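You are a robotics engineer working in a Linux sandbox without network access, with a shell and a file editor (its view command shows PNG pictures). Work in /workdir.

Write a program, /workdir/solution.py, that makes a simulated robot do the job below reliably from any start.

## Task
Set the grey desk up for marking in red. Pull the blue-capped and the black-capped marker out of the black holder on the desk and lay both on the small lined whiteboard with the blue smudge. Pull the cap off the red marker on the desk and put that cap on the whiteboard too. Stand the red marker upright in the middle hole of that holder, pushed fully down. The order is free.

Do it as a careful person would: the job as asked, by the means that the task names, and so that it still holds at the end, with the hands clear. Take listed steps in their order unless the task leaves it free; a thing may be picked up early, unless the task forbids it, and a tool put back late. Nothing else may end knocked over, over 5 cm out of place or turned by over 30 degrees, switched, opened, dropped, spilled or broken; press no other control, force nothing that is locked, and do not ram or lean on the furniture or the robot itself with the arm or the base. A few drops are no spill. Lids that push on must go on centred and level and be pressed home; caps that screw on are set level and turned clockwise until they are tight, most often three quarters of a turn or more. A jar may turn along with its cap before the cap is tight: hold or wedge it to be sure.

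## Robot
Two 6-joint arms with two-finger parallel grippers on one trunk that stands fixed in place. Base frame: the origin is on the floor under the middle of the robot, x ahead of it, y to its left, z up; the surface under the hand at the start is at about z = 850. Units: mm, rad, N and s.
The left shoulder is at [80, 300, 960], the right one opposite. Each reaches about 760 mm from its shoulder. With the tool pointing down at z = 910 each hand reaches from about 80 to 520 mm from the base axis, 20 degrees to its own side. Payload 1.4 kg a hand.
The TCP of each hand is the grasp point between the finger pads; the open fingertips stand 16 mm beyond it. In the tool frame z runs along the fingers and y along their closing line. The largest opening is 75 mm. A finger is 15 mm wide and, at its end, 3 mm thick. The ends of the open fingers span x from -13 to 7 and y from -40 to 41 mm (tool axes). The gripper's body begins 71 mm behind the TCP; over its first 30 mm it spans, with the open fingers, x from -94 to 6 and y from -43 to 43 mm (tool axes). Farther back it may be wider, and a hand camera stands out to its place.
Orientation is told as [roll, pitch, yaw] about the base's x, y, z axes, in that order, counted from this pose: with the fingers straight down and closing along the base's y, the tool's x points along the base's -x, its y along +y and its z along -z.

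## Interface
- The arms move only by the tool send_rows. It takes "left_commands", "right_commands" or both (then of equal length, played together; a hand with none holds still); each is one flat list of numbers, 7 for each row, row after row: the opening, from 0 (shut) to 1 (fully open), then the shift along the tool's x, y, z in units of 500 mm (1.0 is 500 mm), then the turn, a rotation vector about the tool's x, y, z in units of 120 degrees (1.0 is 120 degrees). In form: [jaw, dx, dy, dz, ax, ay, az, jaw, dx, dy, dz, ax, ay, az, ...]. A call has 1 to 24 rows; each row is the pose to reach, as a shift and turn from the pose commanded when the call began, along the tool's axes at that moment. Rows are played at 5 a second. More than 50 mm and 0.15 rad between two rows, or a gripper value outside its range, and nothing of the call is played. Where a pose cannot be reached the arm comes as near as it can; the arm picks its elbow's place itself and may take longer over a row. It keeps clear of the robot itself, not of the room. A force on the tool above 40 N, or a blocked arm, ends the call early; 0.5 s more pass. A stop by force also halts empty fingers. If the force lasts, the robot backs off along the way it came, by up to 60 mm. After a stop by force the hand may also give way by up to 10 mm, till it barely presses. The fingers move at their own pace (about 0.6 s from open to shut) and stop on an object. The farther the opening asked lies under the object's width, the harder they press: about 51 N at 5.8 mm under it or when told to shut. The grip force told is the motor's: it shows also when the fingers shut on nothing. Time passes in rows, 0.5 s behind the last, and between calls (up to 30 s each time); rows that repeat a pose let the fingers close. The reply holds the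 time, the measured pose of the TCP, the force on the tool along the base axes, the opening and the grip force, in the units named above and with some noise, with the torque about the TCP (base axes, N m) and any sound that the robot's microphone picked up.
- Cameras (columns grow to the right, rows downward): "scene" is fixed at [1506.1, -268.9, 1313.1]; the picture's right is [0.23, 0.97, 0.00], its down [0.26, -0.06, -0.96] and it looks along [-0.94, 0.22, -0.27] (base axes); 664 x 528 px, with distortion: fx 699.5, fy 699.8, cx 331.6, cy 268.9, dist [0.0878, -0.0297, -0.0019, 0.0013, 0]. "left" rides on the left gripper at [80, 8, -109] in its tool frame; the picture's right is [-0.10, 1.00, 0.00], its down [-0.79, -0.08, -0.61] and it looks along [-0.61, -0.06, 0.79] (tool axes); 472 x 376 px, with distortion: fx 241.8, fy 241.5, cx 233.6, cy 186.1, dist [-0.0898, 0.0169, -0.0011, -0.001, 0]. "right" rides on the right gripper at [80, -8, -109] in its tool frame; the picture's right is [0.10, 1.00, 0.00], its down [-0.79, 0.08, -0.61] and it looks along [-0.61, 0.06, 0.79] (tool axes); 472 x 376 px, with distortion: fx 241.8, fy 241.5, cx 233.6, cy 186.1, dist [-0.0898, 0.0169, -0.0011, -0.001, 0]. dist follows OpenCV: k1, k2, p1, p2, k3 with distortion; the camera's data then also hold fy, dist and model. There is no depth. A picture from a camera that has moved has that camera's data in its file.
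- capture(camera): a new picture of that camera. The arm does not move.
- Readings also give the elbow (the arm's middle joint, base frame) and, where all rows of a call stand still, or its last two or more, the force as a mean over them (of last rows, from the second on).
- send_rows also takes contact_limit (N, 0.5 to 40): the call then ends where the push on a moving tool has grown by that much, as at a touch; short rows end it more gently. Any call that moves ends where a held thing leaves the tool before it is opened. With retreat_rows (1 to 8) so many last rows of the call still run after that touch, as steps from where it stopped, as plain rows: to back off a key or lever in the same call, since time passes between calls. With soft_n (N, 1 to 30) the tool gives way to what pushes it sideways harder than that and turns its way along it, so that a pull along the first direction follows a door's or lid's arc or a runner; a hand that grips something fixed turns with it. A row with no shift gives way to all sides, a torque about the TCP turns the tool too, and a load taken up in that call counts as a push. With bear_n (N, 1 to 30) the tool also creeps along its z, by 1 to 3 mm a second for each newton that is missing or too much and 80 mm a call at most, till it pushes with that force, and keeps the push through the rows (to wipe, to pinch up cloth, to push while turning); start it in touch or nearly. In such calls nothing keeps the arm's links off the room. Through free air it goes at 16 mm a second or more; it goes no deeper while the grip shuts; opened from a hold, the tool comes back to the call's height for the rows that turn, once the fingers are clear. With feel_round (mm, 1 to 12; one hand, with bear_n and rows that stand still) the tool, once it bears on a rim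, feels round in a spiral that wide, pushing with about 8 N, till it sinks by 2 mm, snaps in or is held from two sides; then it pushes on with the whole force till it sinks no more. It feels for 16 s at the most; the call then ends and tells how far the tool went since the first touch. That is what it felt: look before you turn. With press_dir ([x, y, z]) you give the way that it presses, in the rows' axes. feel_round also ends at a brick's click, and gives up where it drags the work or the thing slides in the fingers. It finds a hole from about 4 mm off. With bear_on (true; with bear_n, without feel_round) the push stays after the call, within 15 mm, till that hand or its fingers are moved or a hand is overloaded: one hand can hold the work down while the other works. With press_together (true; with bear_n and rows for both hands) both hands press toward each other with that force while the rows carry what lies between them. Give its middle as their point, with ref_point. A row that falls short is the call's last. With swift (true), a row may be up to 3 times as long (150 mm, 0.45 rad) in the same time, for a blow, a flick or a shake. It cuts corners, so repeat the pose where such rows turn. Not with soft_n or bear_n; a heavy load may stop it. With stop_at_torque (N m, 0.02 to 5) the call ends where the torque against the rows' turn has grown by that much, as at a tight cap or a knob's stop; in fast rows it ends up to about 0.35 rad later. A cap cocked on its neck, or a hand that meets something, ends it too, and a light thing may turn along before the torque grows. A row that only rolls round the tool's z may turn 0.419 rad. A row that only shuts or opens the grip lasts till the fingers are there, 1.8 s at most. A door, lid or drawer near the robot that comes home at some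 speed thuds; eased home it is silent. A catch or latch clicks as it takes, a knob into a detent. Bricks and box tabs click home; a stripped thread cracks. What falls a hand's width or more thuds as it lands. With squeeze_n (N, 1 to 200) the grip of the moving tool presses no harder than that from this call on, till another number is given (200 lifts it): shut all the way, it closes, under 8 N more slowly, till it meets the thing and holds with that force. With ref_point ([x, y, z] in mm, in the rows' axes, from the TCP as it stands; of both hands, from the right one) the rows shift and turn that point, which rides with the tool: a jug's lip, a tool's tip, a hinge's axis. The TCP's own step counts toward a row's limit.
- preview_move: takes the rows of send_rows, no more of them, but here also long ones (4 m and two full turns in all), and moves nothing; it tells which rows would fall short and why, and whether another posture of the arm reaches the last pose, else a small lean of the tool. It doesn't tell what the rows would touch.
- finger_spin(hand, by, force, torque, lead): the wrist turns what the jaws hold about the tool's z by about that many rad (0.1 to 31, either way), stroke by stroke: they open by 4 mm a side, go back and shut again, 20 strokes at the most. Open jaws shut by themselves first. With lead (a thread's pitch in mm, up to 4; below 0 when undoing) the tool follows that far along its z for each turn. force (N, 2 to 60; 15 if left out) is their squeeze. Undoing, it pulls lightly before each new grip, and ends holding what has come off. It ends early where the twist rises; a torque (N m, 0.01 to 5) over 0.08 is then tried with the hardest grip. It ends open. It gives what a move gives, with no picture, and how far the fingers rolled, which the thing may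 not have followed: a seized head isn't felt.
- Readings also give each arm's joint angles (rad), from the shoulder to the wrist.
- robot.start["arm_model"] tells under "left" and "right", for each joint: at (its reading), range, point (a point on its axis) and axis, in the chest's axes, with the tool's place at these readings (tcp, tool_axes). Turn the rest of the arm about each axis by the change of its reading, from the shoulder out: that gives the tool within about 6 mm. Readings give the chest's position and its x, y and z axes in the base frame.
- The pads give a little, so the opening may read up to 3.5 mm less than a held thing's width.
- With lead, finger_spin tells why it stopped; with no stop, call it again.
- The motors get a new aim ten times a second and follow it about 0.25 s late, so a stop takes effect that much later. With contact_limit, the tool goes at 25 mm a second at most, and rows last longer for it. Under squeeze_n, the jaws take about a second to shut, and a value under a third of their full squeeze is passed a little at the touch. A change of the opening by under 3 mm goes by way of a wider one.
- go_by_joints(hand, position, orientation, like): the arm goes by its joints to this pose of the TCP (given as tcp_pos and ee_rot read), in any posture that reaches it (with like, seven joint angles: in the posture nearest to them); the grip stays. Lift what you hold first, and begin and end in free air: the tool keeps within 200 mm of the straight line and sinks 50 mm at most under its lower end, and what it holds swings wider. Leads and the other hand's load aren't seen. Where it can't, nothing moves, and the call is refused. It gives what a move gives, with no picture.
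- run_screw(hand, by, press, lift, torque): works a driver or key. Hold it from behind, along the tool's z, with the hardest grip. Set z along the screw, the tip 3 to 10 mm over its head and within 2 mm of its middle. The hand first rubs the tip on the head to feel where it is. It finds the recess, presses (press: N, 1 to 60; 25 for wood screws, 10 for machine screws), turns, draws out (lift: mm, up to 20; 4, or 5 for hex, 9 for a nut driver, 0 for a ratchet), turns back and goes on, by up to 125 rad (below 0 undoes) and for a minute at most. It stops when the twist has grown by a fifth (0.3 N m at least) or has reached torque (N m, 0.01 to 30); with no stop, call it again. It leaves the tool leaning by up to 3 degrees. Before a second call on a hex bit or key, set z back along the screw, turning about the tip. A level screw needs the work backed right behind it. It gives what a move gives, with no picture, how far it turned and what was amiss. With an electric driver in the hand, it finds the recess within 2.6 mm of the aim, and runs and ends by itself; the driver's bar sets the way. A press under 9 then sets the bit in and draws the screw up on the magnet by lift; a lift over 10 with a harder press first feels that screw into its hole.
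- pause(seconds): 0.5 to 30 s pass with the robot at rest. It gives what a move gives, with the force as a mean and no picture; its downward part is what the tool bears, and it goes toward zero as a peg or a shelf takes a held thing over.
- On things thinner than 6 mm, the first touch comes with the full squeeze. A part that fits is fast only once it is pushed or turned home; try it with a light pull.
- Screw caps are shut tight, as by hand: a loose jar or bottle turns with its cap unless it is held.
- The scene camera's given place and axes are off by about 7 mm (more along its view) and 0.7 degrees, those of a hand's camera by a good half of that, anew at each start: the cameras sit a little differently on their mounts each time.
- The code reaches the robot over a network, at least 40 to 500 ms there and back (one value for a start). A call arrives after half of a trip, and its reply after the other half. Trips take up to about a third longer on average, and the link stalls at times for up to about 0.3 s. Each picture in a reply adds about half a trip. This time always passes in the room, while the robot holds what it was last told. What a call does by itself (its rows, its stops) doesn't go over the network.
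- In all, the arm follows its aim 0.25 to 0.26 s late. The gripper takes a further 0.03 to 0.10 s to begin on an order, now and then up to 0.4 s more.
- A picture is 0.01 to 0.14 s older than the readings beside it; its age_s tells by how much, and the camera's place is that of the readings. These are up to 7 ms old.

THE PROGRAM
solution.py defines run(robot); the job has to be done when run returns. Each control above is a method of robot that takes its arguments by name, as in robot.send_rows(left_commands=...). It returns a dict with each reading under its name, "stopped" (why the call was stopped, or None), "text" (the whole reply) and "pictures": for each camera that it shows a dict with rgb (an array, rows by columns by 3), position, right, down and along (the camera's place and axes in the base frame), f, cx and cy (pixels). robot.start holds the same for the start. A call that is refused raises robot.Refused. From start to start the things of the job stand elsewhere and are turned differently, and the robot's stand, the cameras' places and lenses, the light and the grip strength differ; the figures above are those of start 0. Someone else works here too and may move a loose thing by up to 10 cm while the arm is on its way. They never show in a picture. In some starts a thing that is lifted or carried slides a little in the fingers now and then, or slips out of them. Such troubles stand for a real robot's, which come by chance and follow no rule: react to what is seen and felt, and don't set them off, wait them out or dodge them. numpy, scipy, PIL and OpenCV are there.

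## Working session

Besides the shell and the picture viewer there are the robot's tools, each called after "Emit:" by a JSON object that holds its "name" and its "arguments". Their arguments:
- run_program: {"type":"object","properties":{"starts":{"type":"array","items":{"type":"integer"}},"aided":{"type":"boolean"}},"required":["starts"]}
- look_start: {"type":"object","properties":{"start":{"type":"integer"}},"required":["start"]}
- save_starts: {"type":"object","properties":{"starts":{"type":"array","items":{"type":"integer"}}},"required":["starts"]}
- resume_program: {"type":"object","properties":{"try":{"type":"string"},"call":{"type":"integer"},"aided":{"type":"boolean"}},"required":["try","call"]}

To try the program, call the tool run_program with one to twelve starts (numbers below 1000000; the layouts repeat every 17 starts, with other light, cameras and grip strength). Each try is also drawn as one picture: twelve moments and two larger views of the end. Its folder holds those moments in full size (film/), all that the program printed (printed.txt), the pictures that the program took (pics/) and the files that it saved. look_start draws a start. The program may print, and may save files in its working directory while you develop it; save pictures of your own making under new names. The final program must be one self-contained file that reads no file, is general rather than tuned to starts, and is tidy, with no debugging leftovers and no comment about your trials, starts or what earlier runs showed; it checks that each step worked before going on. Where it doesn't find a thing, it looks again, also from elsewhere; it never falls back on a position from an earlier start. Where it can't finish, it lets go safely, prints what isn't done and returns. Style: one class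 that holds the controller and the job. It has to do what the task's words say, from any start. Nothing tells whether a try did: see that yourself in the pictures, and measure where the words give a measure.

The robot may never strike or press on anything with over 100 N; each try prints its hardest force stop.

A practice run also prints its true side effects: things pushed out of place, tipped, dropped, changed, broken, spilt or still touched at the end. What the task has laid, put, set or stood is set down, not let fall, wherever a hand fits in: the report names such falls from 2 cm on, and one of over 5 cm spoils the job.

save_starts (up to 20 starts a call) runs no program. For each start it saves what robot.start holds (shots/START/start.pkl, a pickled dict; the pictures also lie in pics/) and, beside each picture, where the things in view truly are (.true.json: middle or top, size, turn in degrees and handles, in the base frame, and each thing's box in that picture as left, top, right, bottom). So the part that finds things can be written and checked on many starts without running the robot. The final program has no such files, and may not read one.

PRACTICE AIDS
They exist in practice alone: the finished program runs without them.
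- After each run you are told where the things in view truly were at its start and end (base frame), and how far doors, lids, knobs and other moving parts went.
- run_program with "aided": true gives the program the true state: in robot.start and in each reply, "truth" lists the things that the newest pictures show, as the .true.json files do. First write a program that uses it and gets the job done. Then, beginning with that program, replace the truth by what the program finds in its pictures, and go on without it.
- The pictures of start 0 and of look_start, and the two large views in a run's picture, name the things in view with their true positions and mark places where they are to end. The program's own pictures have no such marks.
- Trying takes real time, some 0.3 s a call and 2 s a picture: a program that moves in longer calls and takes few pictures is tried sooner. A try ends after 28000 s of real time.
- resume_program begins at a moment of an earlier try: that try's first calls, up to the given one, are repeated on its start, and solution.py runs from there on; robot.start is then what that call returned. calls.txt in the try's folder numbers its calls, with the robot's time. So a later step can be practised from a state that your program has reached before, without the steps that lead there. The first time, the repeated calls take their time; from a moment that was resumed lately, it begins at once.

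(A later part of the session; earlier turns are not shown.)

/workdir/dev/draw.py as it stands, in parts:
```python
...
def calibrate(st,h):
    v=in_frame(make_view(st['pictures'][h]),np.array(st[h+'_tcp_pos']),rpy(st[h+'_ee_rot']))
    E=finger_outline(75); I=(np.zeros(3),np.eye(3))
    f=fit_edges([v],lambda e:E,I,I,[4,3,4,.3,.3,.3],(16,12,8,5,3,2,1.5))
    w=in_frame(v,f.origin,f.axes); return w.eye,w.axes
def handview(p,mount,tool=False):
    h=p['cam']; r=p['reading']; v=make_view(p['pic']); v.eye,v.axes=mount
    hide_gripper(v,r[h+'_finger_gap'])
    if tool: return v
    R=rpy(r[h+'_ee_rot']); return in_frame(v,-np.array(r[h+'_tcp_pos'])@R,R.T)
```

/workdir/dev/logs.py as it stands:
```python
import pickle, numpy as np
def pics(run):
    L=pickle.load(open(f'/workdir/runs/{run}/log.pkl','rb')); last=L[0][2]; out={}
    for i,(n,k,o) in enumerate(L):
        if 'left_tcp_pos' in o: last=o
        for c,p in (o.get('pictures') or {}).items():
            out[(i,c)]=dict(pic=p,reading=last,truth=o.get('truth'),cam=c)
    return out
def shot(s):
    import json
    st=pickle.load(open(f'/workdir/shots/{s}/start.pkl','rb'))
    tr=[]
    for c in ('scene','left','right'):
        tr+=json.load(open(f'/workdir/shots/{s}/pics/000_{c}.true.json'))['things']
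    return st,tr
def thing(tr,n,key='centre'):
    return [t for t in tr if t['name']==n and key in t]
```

View /tmp/a.png

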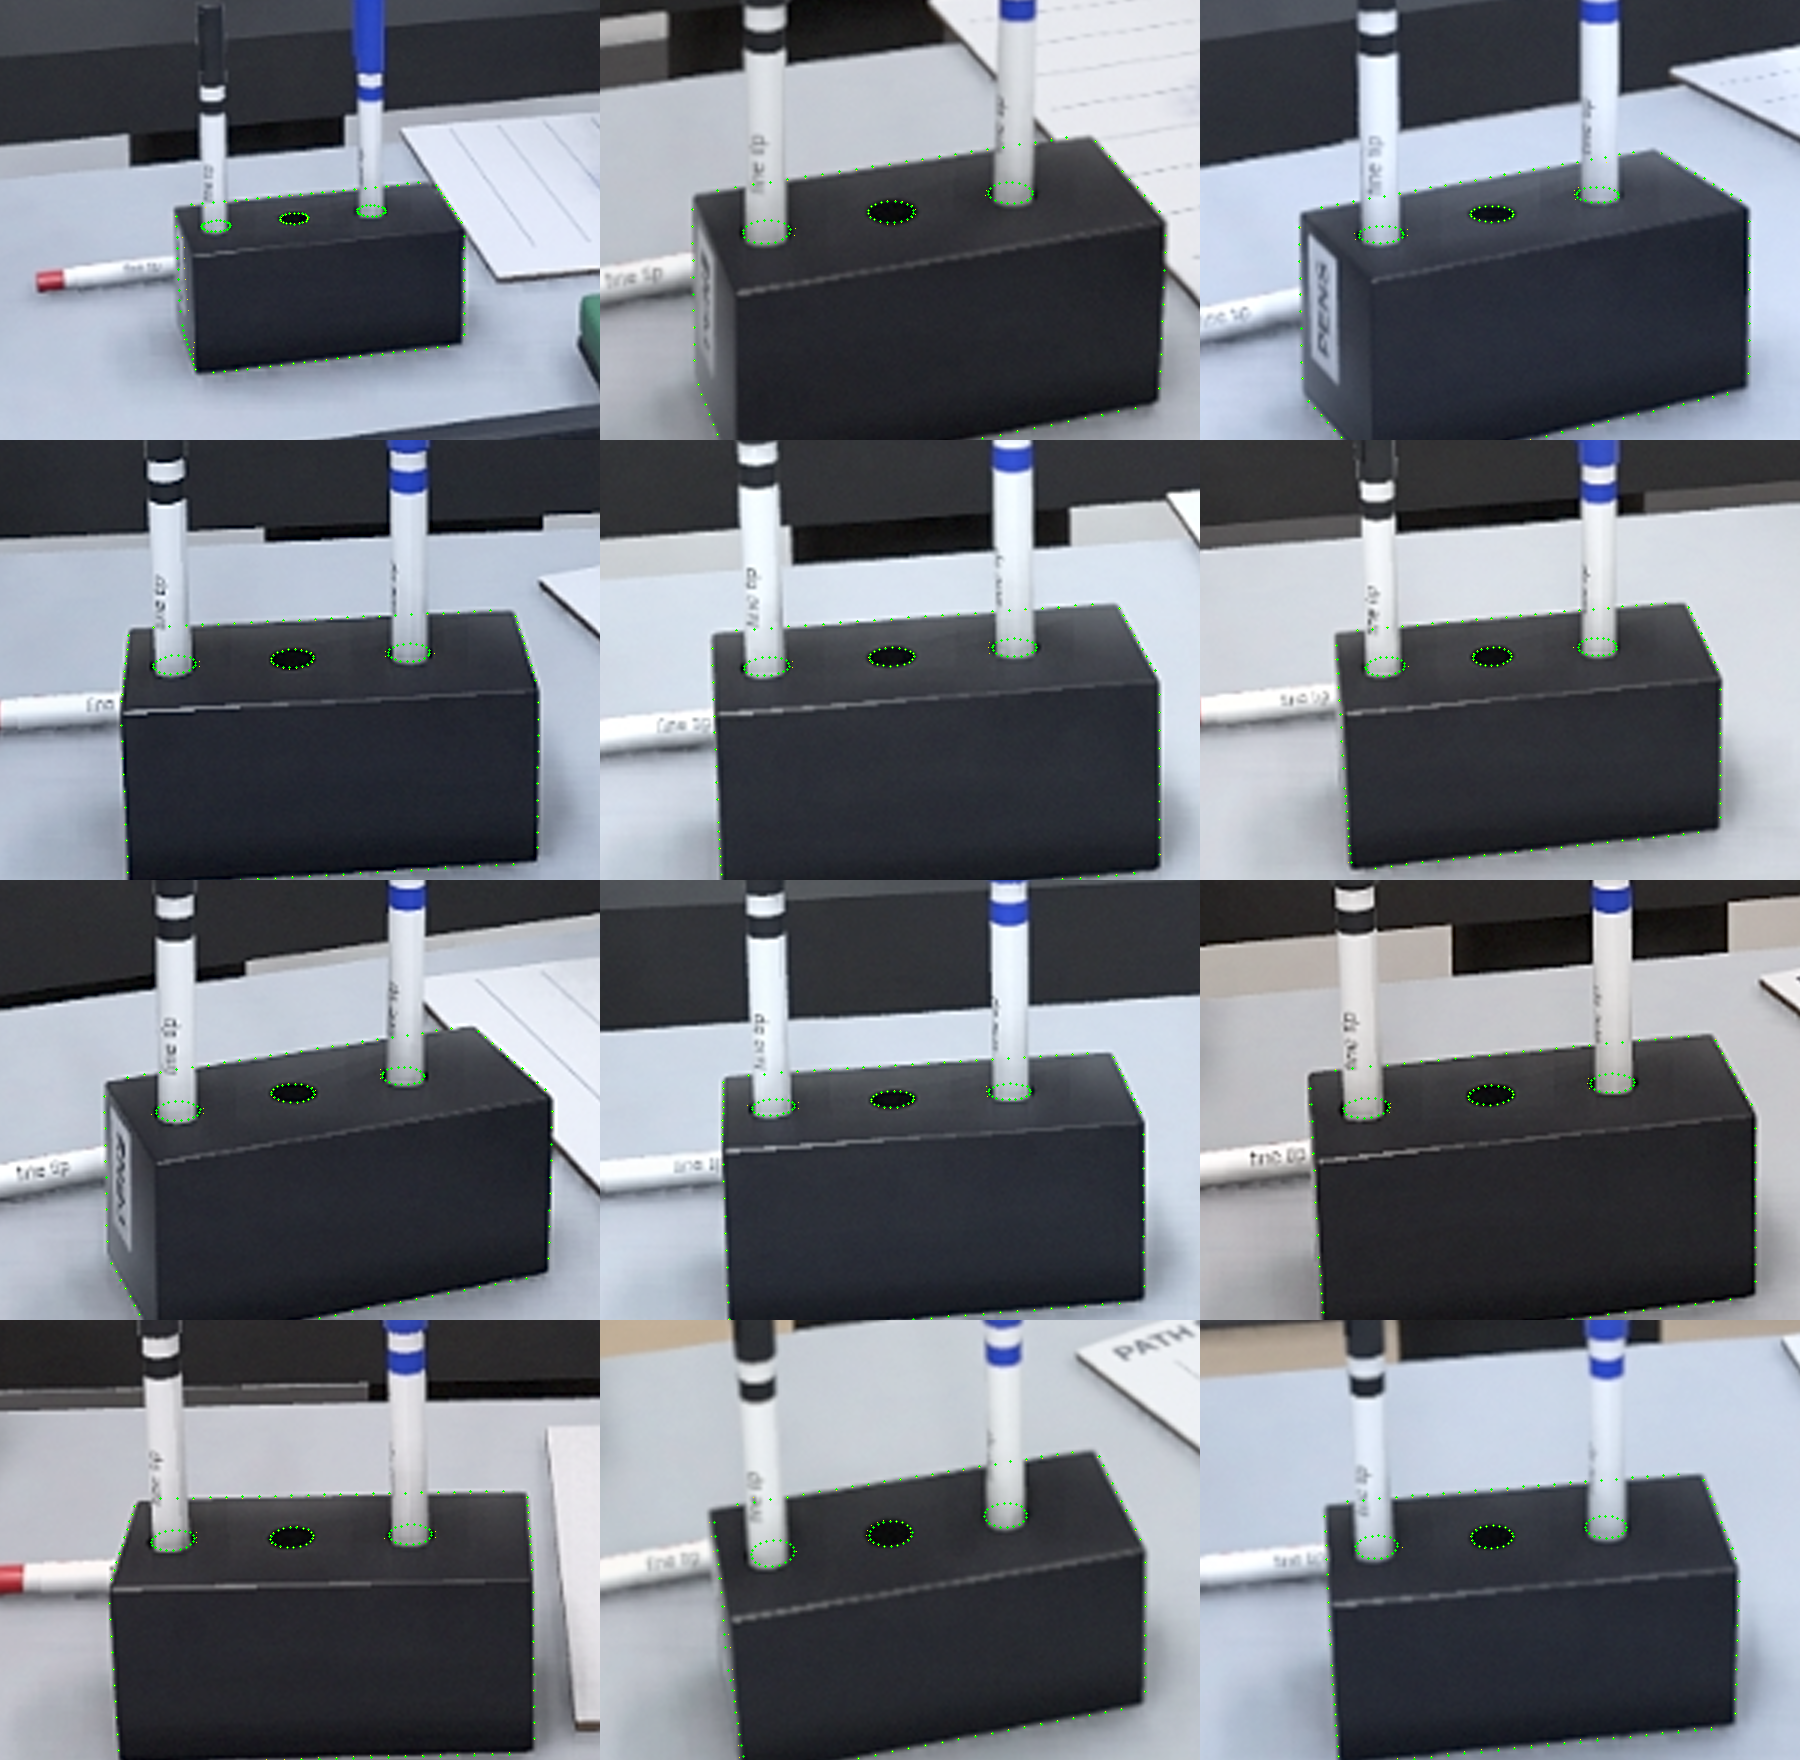

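```bash
cd /workdir/dev; sed -i 's/,\[4,3,4,.3,.3,.3\],(16/,[4,3,4,.3,.3,.3],reaches=(16/; s/v.eye,v.axes=mount/v.eye,v.axes=mount; v.pivot=np.zeros(3)/' draw.py; python3 t10.py
```

```text
   H 0.86 0.59 0.26 [ 2.39 -0.07  3.66] [1.29 0.61 4.06] [0.68 0.93 0.4 ] [0.2  0.36 0.38]
   H 1.00 0.86 0.21 [-14.37  12.96  -6.9 ] [ 0.9  -1.05  0.62] [1.42 0.2  0.65] [0.15 0.36 0.28]
(90, 'left') 0.99 0.70 0.28 tail [-10.73  -0.57  14.82] c66 [-9.53 -2.37 80.78] true [-10.  -2.  81.] tilt 1.9 2 [601.0, -69.0, 881.0] -89.0 left only [ 2.87 -6.11 -1.26]
   H 0.71 0.29 0.25 [ 27.55 -24.01 -12.98] [-2.84 -3.25  5.37] [0.67 0.79 0.43] [0.38 0.51 0.44]
   H 1.00 0.85 0.21 [-14.59  12.98  -6.99] [ 0.9  -1.1   0.61] [1.42 0.2  0.66] [0.15 0.36 0.28]
(92, 'left') 0.66 0.72 0.30 tail [-17.02  -0.18  13.44] c66 [-15.9   -1.6   79.42] true [-9. -2. 81.] tilt 1.6 2 [601.0, -69.0, 881.0] -89.0 left only [ 5.38 -1.81  0.28]
   H 0.81 0.89 0.13 [ 4.   -4.06  3.91] [ 0.14 -0.53  1.81] [0.39 0.37 0.28] [0.14 0.25 0.19]
   H 1.00 0.86 0.20 [-14.39  12.97  -6.89] [ 0.9  -1.06  0.61] [1.42 0.2  0.65] [0.14 0.36 0.27]
(17, 'left') 0.99 0.84 0.21 tail [-8.48  5.97 24.63] c66 [-8.83  3.25 90.58] true [-9.  3. 90.] tilt 2.4 2 [601.0, -69.0, 881.0] -89.0 left only [ 0.78 -1.07 -0.08]
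   H 0.81 0.85 0.15 [ 4.42 -3.64  3.96] [ 0.18 -0.56  1.89] [0.39 0.37 0.28] [0.14 0.26 0.2 ]
   H 1.00 0.85 0.20 [-14.48  12.97  -6.93] [ 0.9  -1.08  0.6 ] [1.42 0.2  0.65] [0.14 0.37 0.27]
(24, 'left') 0.99 0.76 0.26 tail [ 5.36  0.64 10.37] c66 [ 6.58 -1.68 76.32] true [ 6. -1. 76.] tilt 2.3 2 [601.0, -69.0, 881.0] -89.0 left only [ 0.47 -0.62  0.25]
   H 0.79 0.82 0.17 [ 4.59 -3.91  3.85] [ 0.03 -0.42  1.69] [0.42 0.39 0.3 ] [0.14 0.26 0.2 ]
   H 1.00 0.84 0.21 [-14.66  13.01  -7.02] [ 0.89 -1.07  0.63] [1.43 0.2  0.66] [0.15 0.37 0.27]
(34, 'left') 1.00 0.77 0.25 tail [0.16 7.33 5.15] c66 [ 0.12  4.66 71.09] true [ 0.  5. 71.] tilt 2.3 2 [601.0, -69.0, 881.0] -89.0 left only [-0.2   0.18  0.34]
   H 0.77 0.87 0.15 [ 4.36 -3.81  3.94] [ 0.04 -0.45  1.71] [0.41 0.39 0.29] [0.14 0.26 0.21]
   H 1.00 0.85 0.20 [-14.49  12.98  -6.94] [ 0.9  -1.06  0.61] [1.42 0.2  0.65] [0.14 0.37 0.27]
(42, 'left') 0.99 0.78 0.27 tail [2.85 1.25 7.73] c66 [ 4.4  -0.95 73.68] true [ 4. -1. 73.] tilt 2.3 2 [601.0, -69.0, 881.0] -89.0 left only [ 0.38 -0.61  0.72]
   H 0.78 0.86 0.15 [ 4.7  -3.72  3.88] [ 0.09 -0.55  1.86] [0.41 0.4  0.3 ] [0.14 0.26 0.2 ]
   H 1.00 0.84 0.21 [-14.19  12.97  -6.84] [ 0.89 -0.97  0.65] [1.42 0.2  0.65] [0.14 0.36 0.27]
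(53, 'left') 1.00 0.77 0.26 tail [ 0.63 -0.27  4.5 ] c66 [ 0.85 -3.11 70.43] true [ 0. -3. 70.] tilt 2.5 2 [601.0, -69.0, 881.0] -89.0 left only [-0.09  0.15  0.29]
   H 0.78 0.85 0.17 [ 4.66 -3.76  3.82] [ 0.12 -0.43  1.1 ] [0.42 0.41 0.31] [0.14 0.26 0.21]
   H 1.00 0.83 0.22 [-13.93  12.79  -6.6 ] [ 0.73 -1.1   0.3 ] [1.42 0.2  0.65] [0.14 0.37 0.27]
(66, 'left') 1.00 0.76 0.26 tail [-0.24  3.76  5.02] c66 [ 0.16  0.8  70.96] true [-1.  1. 70.] tilt 2.6 2 [601.0, -69.0, 881.0] -90.0 left only [-0.37  0.54  0.28]
```

View /tmp/a.png

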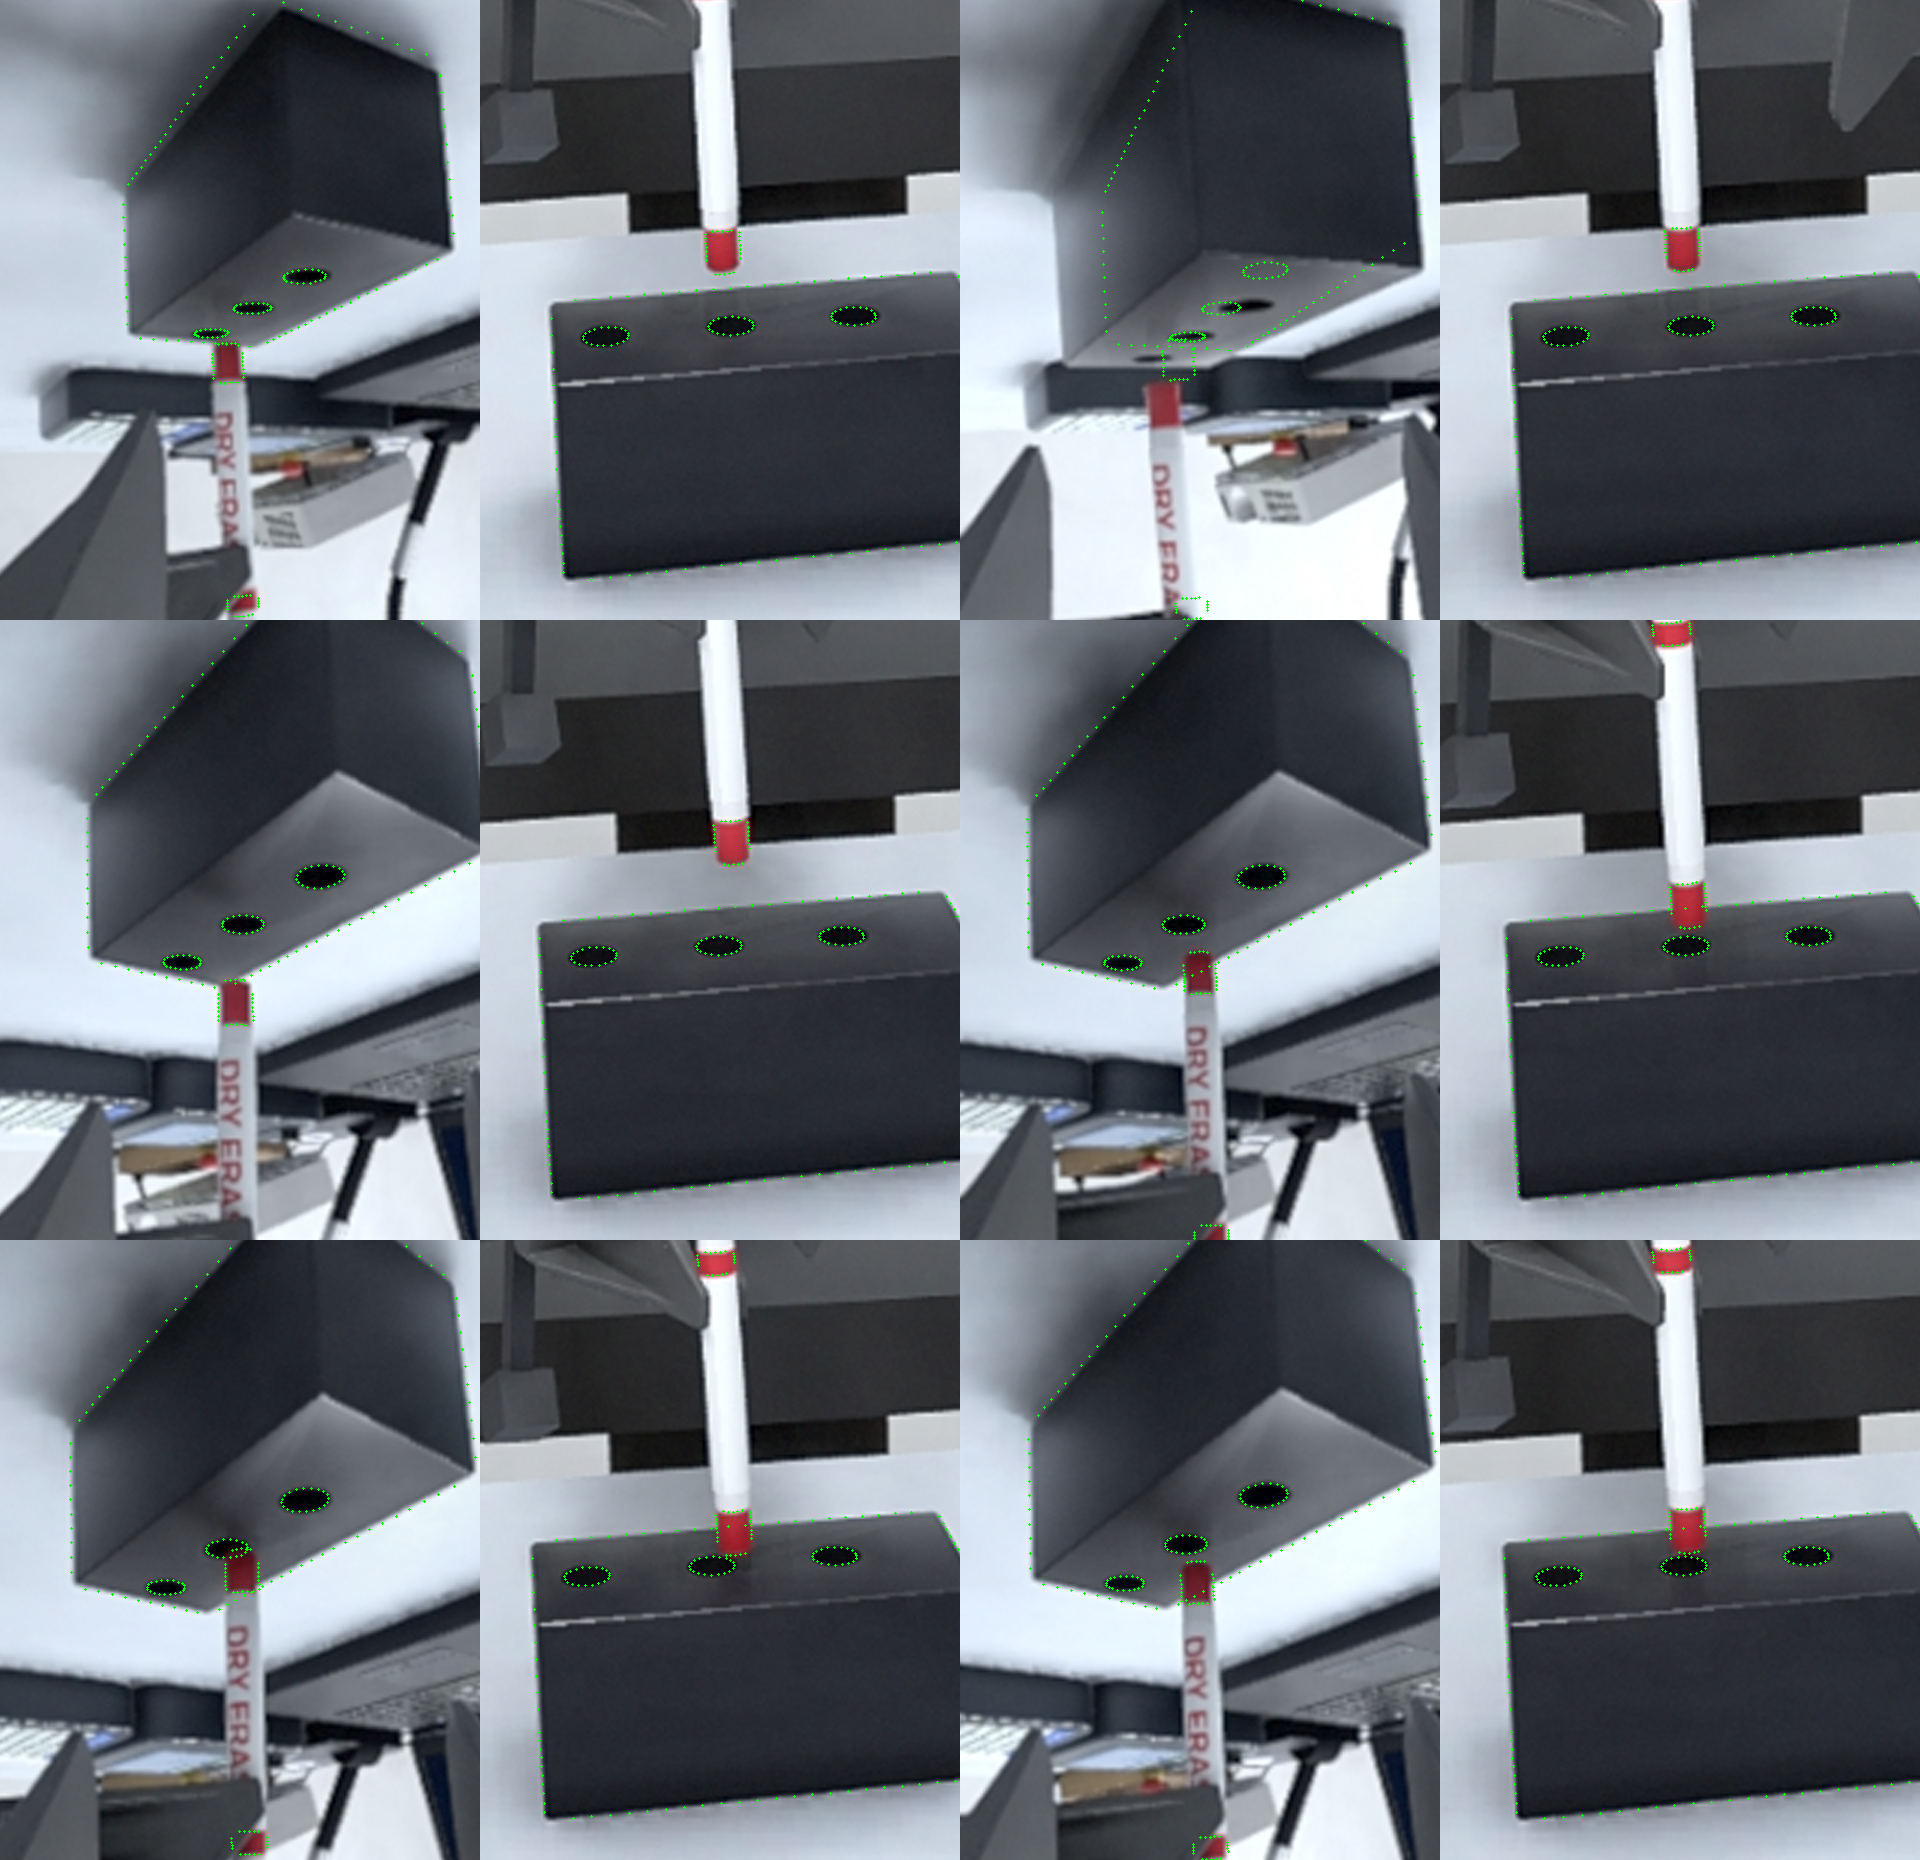

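```bash
cd /workdir/dev; cat an3.py | head -60; sed -n 1,60p ../runs/007_start4/printed.txt | cut -c1-220
```

```text
from base1 import *
import cv2
from PIL import Image
for s in range(0,17,3):
    st=pickle.load(open(f'../shots/{s}/start.pkl','rb'))
    for h in ('left','right'):
        pic=st['pictures'][h]; p=np.array(st[h+'_tcp_pos']); R=rpy(st[h+'_ee_rot'])
        C=np.array([pic['right'],pic['down'],pic['along']])
        print(s,h,R.T@(pic['position']-p),np.round(C@R,3)[[0,2]].ravel()*10,pic['f'],pic['fy'],pic['cx'],pic['cy'],pic['dist']*100,st[h+'_finger_gap'])
st=pickle.load(open(f'../shots/9/start.pkl','rb'))
Image.fromarray(st['pictures']['left']['rgb'][140:340,50:420]).resize((1850,1000),Image.BICUBIC).point(lambda v:int(255*(v/255)**0.6)).save('/tmp/m.png')
3 [([414.3, -9.0, 1030.6], [0.0, -1.485, -1.128], [-0.2, 1.3, -3.1]), ([422.5, -24.2, 972.8], [0.061, -1.421, 1.15], [-1.6, -1.6, 2.5])]
      T red marker [416.0, -15.0, 969.0] -70.0 1 [903.0, 1035.0]
5 [([414.5, -8.9, 1030.2], [-0.021, -1.481, -1.105], [-0.6, 1.4, -4.7]), ([422.7, -23.4, 971.5], [0.077, -1.42, 1.136], [-0.5, -1.6, 3.8])]
      T red marker [416.0, -15.0, 968.0] -70.0 1 [902.0, 1034.0]
7 [([414.7, -8.8, 1030.8], [-0.007, -1.483, -1.117], [0.7, 1.2, -6.9]), ([422.8, -23.3, 971.1], [0.077, -1.422, 1.136], [-1.7, -0.6, 5.0])]
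      T red marker [417.0, -15.0, 968.0] -70.0 1 [902.0, 1034.0]
9 [([414.8, -8.7, 1030.0], [-0.033, -1.478, -1.093], [-0.7, 2.5, -9.1]), ([422.9, -23.6, 969.4], [0.073, -1.424, 1.141], [-1.4, -1.3, 6.2])]
      T red marker [416.0, -14.0, 967.0] -70.0 1 [901.0, 1033.0]
   !! 5 heard: pop
11 [([421.7, -13.0, 1096.6], [2.166, -1.433, 2.993], [-0.1, 0.3, -0.3]), ([405.4, -31.6, 920.9], [0.473, -1.277, 0.742], [-0.5, 0.0, 0.0])]
      T red marker [398.0, -23.0, 916.0] -71.0 10 [850.0, 982.0]
      T red marker [398.0, -23.0, 916.0] -71.0 10 [850.0, 982.0]
      T marker cap [424.0, -20.0, 1093.0] -70.0 11 [1071.0, 1114.0]
      T marker cap [485.0, 115.0, 862.0] -112.0 89 [853.0, 871.0]
      T marker cap [486.0, 220.0, 862.0] -101.0 89 [853.0, 871.0]
6 capture scene
7 capture right
8 capture left
9 t 85.4 left at [ 377.6   74.9 1111.6] err [ 0.28 -2.07 -3.43] rot [-0.08  0.23  0.09] F [3.2, -2.8, 1.1] gap 12.1 51.8
   swing to [ 0.29  0.75  1.07  1.38  1.57 -0.  ]
10 t 88.9 left at [436.7 183.7 914.9] err [-2.26 -3.31 -0.08] rot [-0.56 -0.08 -0.79] F [-3.3, 0.3, -0.2] gap 12.0 51.5
11 t 90.6 left at [440.5 182.3 874.1] err [ 1.54 -4.71  9.12] rot [-0.76 -0.74 -0.68] F [6.7, -2.8, 5.7] gap 12.0 51.5
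      T marker cap [438.0, 182.0, 862.0] -81.0 87 [854.0, 871.0]
      T marker cap [486.0, 220.0, 862.0] -101.0 89 [853.0, 871.0]
      T marker cap [485.0, 115.0, 862.0] -112.0 89 [853.0, 871.0]
12 t 92.3 left at [439.1 182.  874.9] err [ 0.14 -5.01  9.92] rot [-0.72 -0.4  -0.73] F [-2.3, 0.3, -0.7] gap 26.2 0.0
13 t 93.4 left at [427.  185.2 906.3] err [-1.96 -1.81 -8.68] rot [-0.09  1.09 -0.56] F [-2.0, 0.6, -2.8] gap 26.2 0.1
   swing to [ 0.38  0.08  2.3  -0.66  1.56 -0.  ]
14 t 95.5 right at [ 508.1 -116.  1000.9] err [ -2.89   5.01 -11.09] rot [-0.37  1.47  0.87] F [0.1, 2.1, -4.0] gap 9.7 52.4
15 t 97.0 right at [ 590.3  -81.5 1003.7] err [-1.52  3.22  0.31] rot [ 0.23 -0.21  0.53] F [-7.6, -3.5, -0.1] gap 9.7 51.9
   swing to [ 0.52  0.68  0.96  0.68  1.38 -0.18]
16 t 99.5 left at [ 550.8  -10.  1002.5] err [-0.19  0.99 -9.49] rot [0.48 1.04 0.4 ] F [-5.1, 3.9, -3.3] gap 74.5 0.1
17 capture left
18 capture scene
19 t 100.9 right at [602.3 -80.8 980.8] err [-3.52  6.92  0.81] rot [ 0.23 -0.02  0.75] F [-3.0, -0.7, 2.2] gap 9.7 51.6
20 t 101.8 right at [607.1 -88.2 983.2] err [-1.72  5.52 -3.29] rot [0.28 0.12 0.4 ] F [-4.6, -0.9, -0.5] gap 9.7 52.3
21 t 102.7 right at [606.1 -87.7 981.5] err [-0.72  5.02 -8.89] rot [0.12 0.55 0.51] F [-1.3, 0.1, -2.4] gap 9.7 52.3
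22 t 103.6 right at [605.4 -87.2 982.9] err [ -0.42   4.52 -13.99] rot [-0.1   1.14  0.63] F [-0.6, -0.4, -4.1] gap 9.7 51.9
23 t 104.5 right at [605.8 -86.1 990.7] err [ -0.02   3.62 -11.39] rot [-0.04  0.98  0.63] F [-0.9, -0.4, -2.3] gap 9.7 51.5
OFFSET [5, 0]
      T red marker [607.0, -82.0, 988.0] -117.0 2 [921.0, 1054.0]
      T desk marker holder [601.0, -69.0, 881.0] -89.0 0 [850.0, 912.0]
24 capture left
25 capture scene
26 t 106.6 right at [606.8 -85.5 994.3] err [0.98 4.22 5.21] rot [ 0.46 -0.36  0.63] F [1.4, 0.3, 1.5] gap 9.7 52.1
      T red marker [608.0, -82.0, 992.0] -117.0 3 [926.0, 1059.0]
      T desk marker holder [601.0, -69.0, 881.0] -89.0 0 [850.0, 912.0]
27 t 108.1 right at [606.2 -85.8 981.8] err [0.38 3.92 5.71] rot [ 0.4  -0.2   0.63] F [-0.4, -0.2, 1.4] gap 9.7 51.8
      T red marker [608.0, -82.0, 980.0] -117.0 2 [914.0, 1046.0]
      T desk marker holder [601.0, -69.0, 881.0] -89.0 0 [850.0, 912.0]
28 capture scene
29 t 110.0 right at [605.7 -86.1 996.7] err [ -0.12   3.62 -12.39] rot [-0.03  0.92  0.63] F [4.3, 0.8, -3.1] gap 9.7 52.0
      T red marker [607.0, -82.0, 993.0] -117.0 2 [927.0, 1060.0]
      T desk marker holder [601.0, -69.0, 881.0] -89.0 0 [850.0, 912.0]
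30 t 110.9 right at [601.6 -81.9 993.9] err [ 1.78  2.82 -3.49] rot [0.06 0.47 0.63] F [6.7, 3.0, -0.9] gap 9.7 52.2
31 t 111.8 right at [598.4 -81.  989.4] err [0.58 2.72 1.11] rot [0.17 0.08 0.58] F [1.8, -0.3, 2.6] gap 9.7 51.9
32 t 112.7 right at [599.4 -79.8 988.2] err [0.58 2.92 3.81] rot [ 0.28 -0.19  0.7 ] F [0.7, 0.7, 2.0] gap 9.7 51.9
33 t 113.6 right at [599.7 -80.1 985.5] err [0.88 3.62 3.71] rot [ 0.27 -0.19  0.64] F [3.6, 0.7, 1.4] gap 9.7 52.3
OFFSET [0, 4]
      T red marker [601.0, -76.0, 983.0] -117.0 2 [917.0, 1049.0]
```

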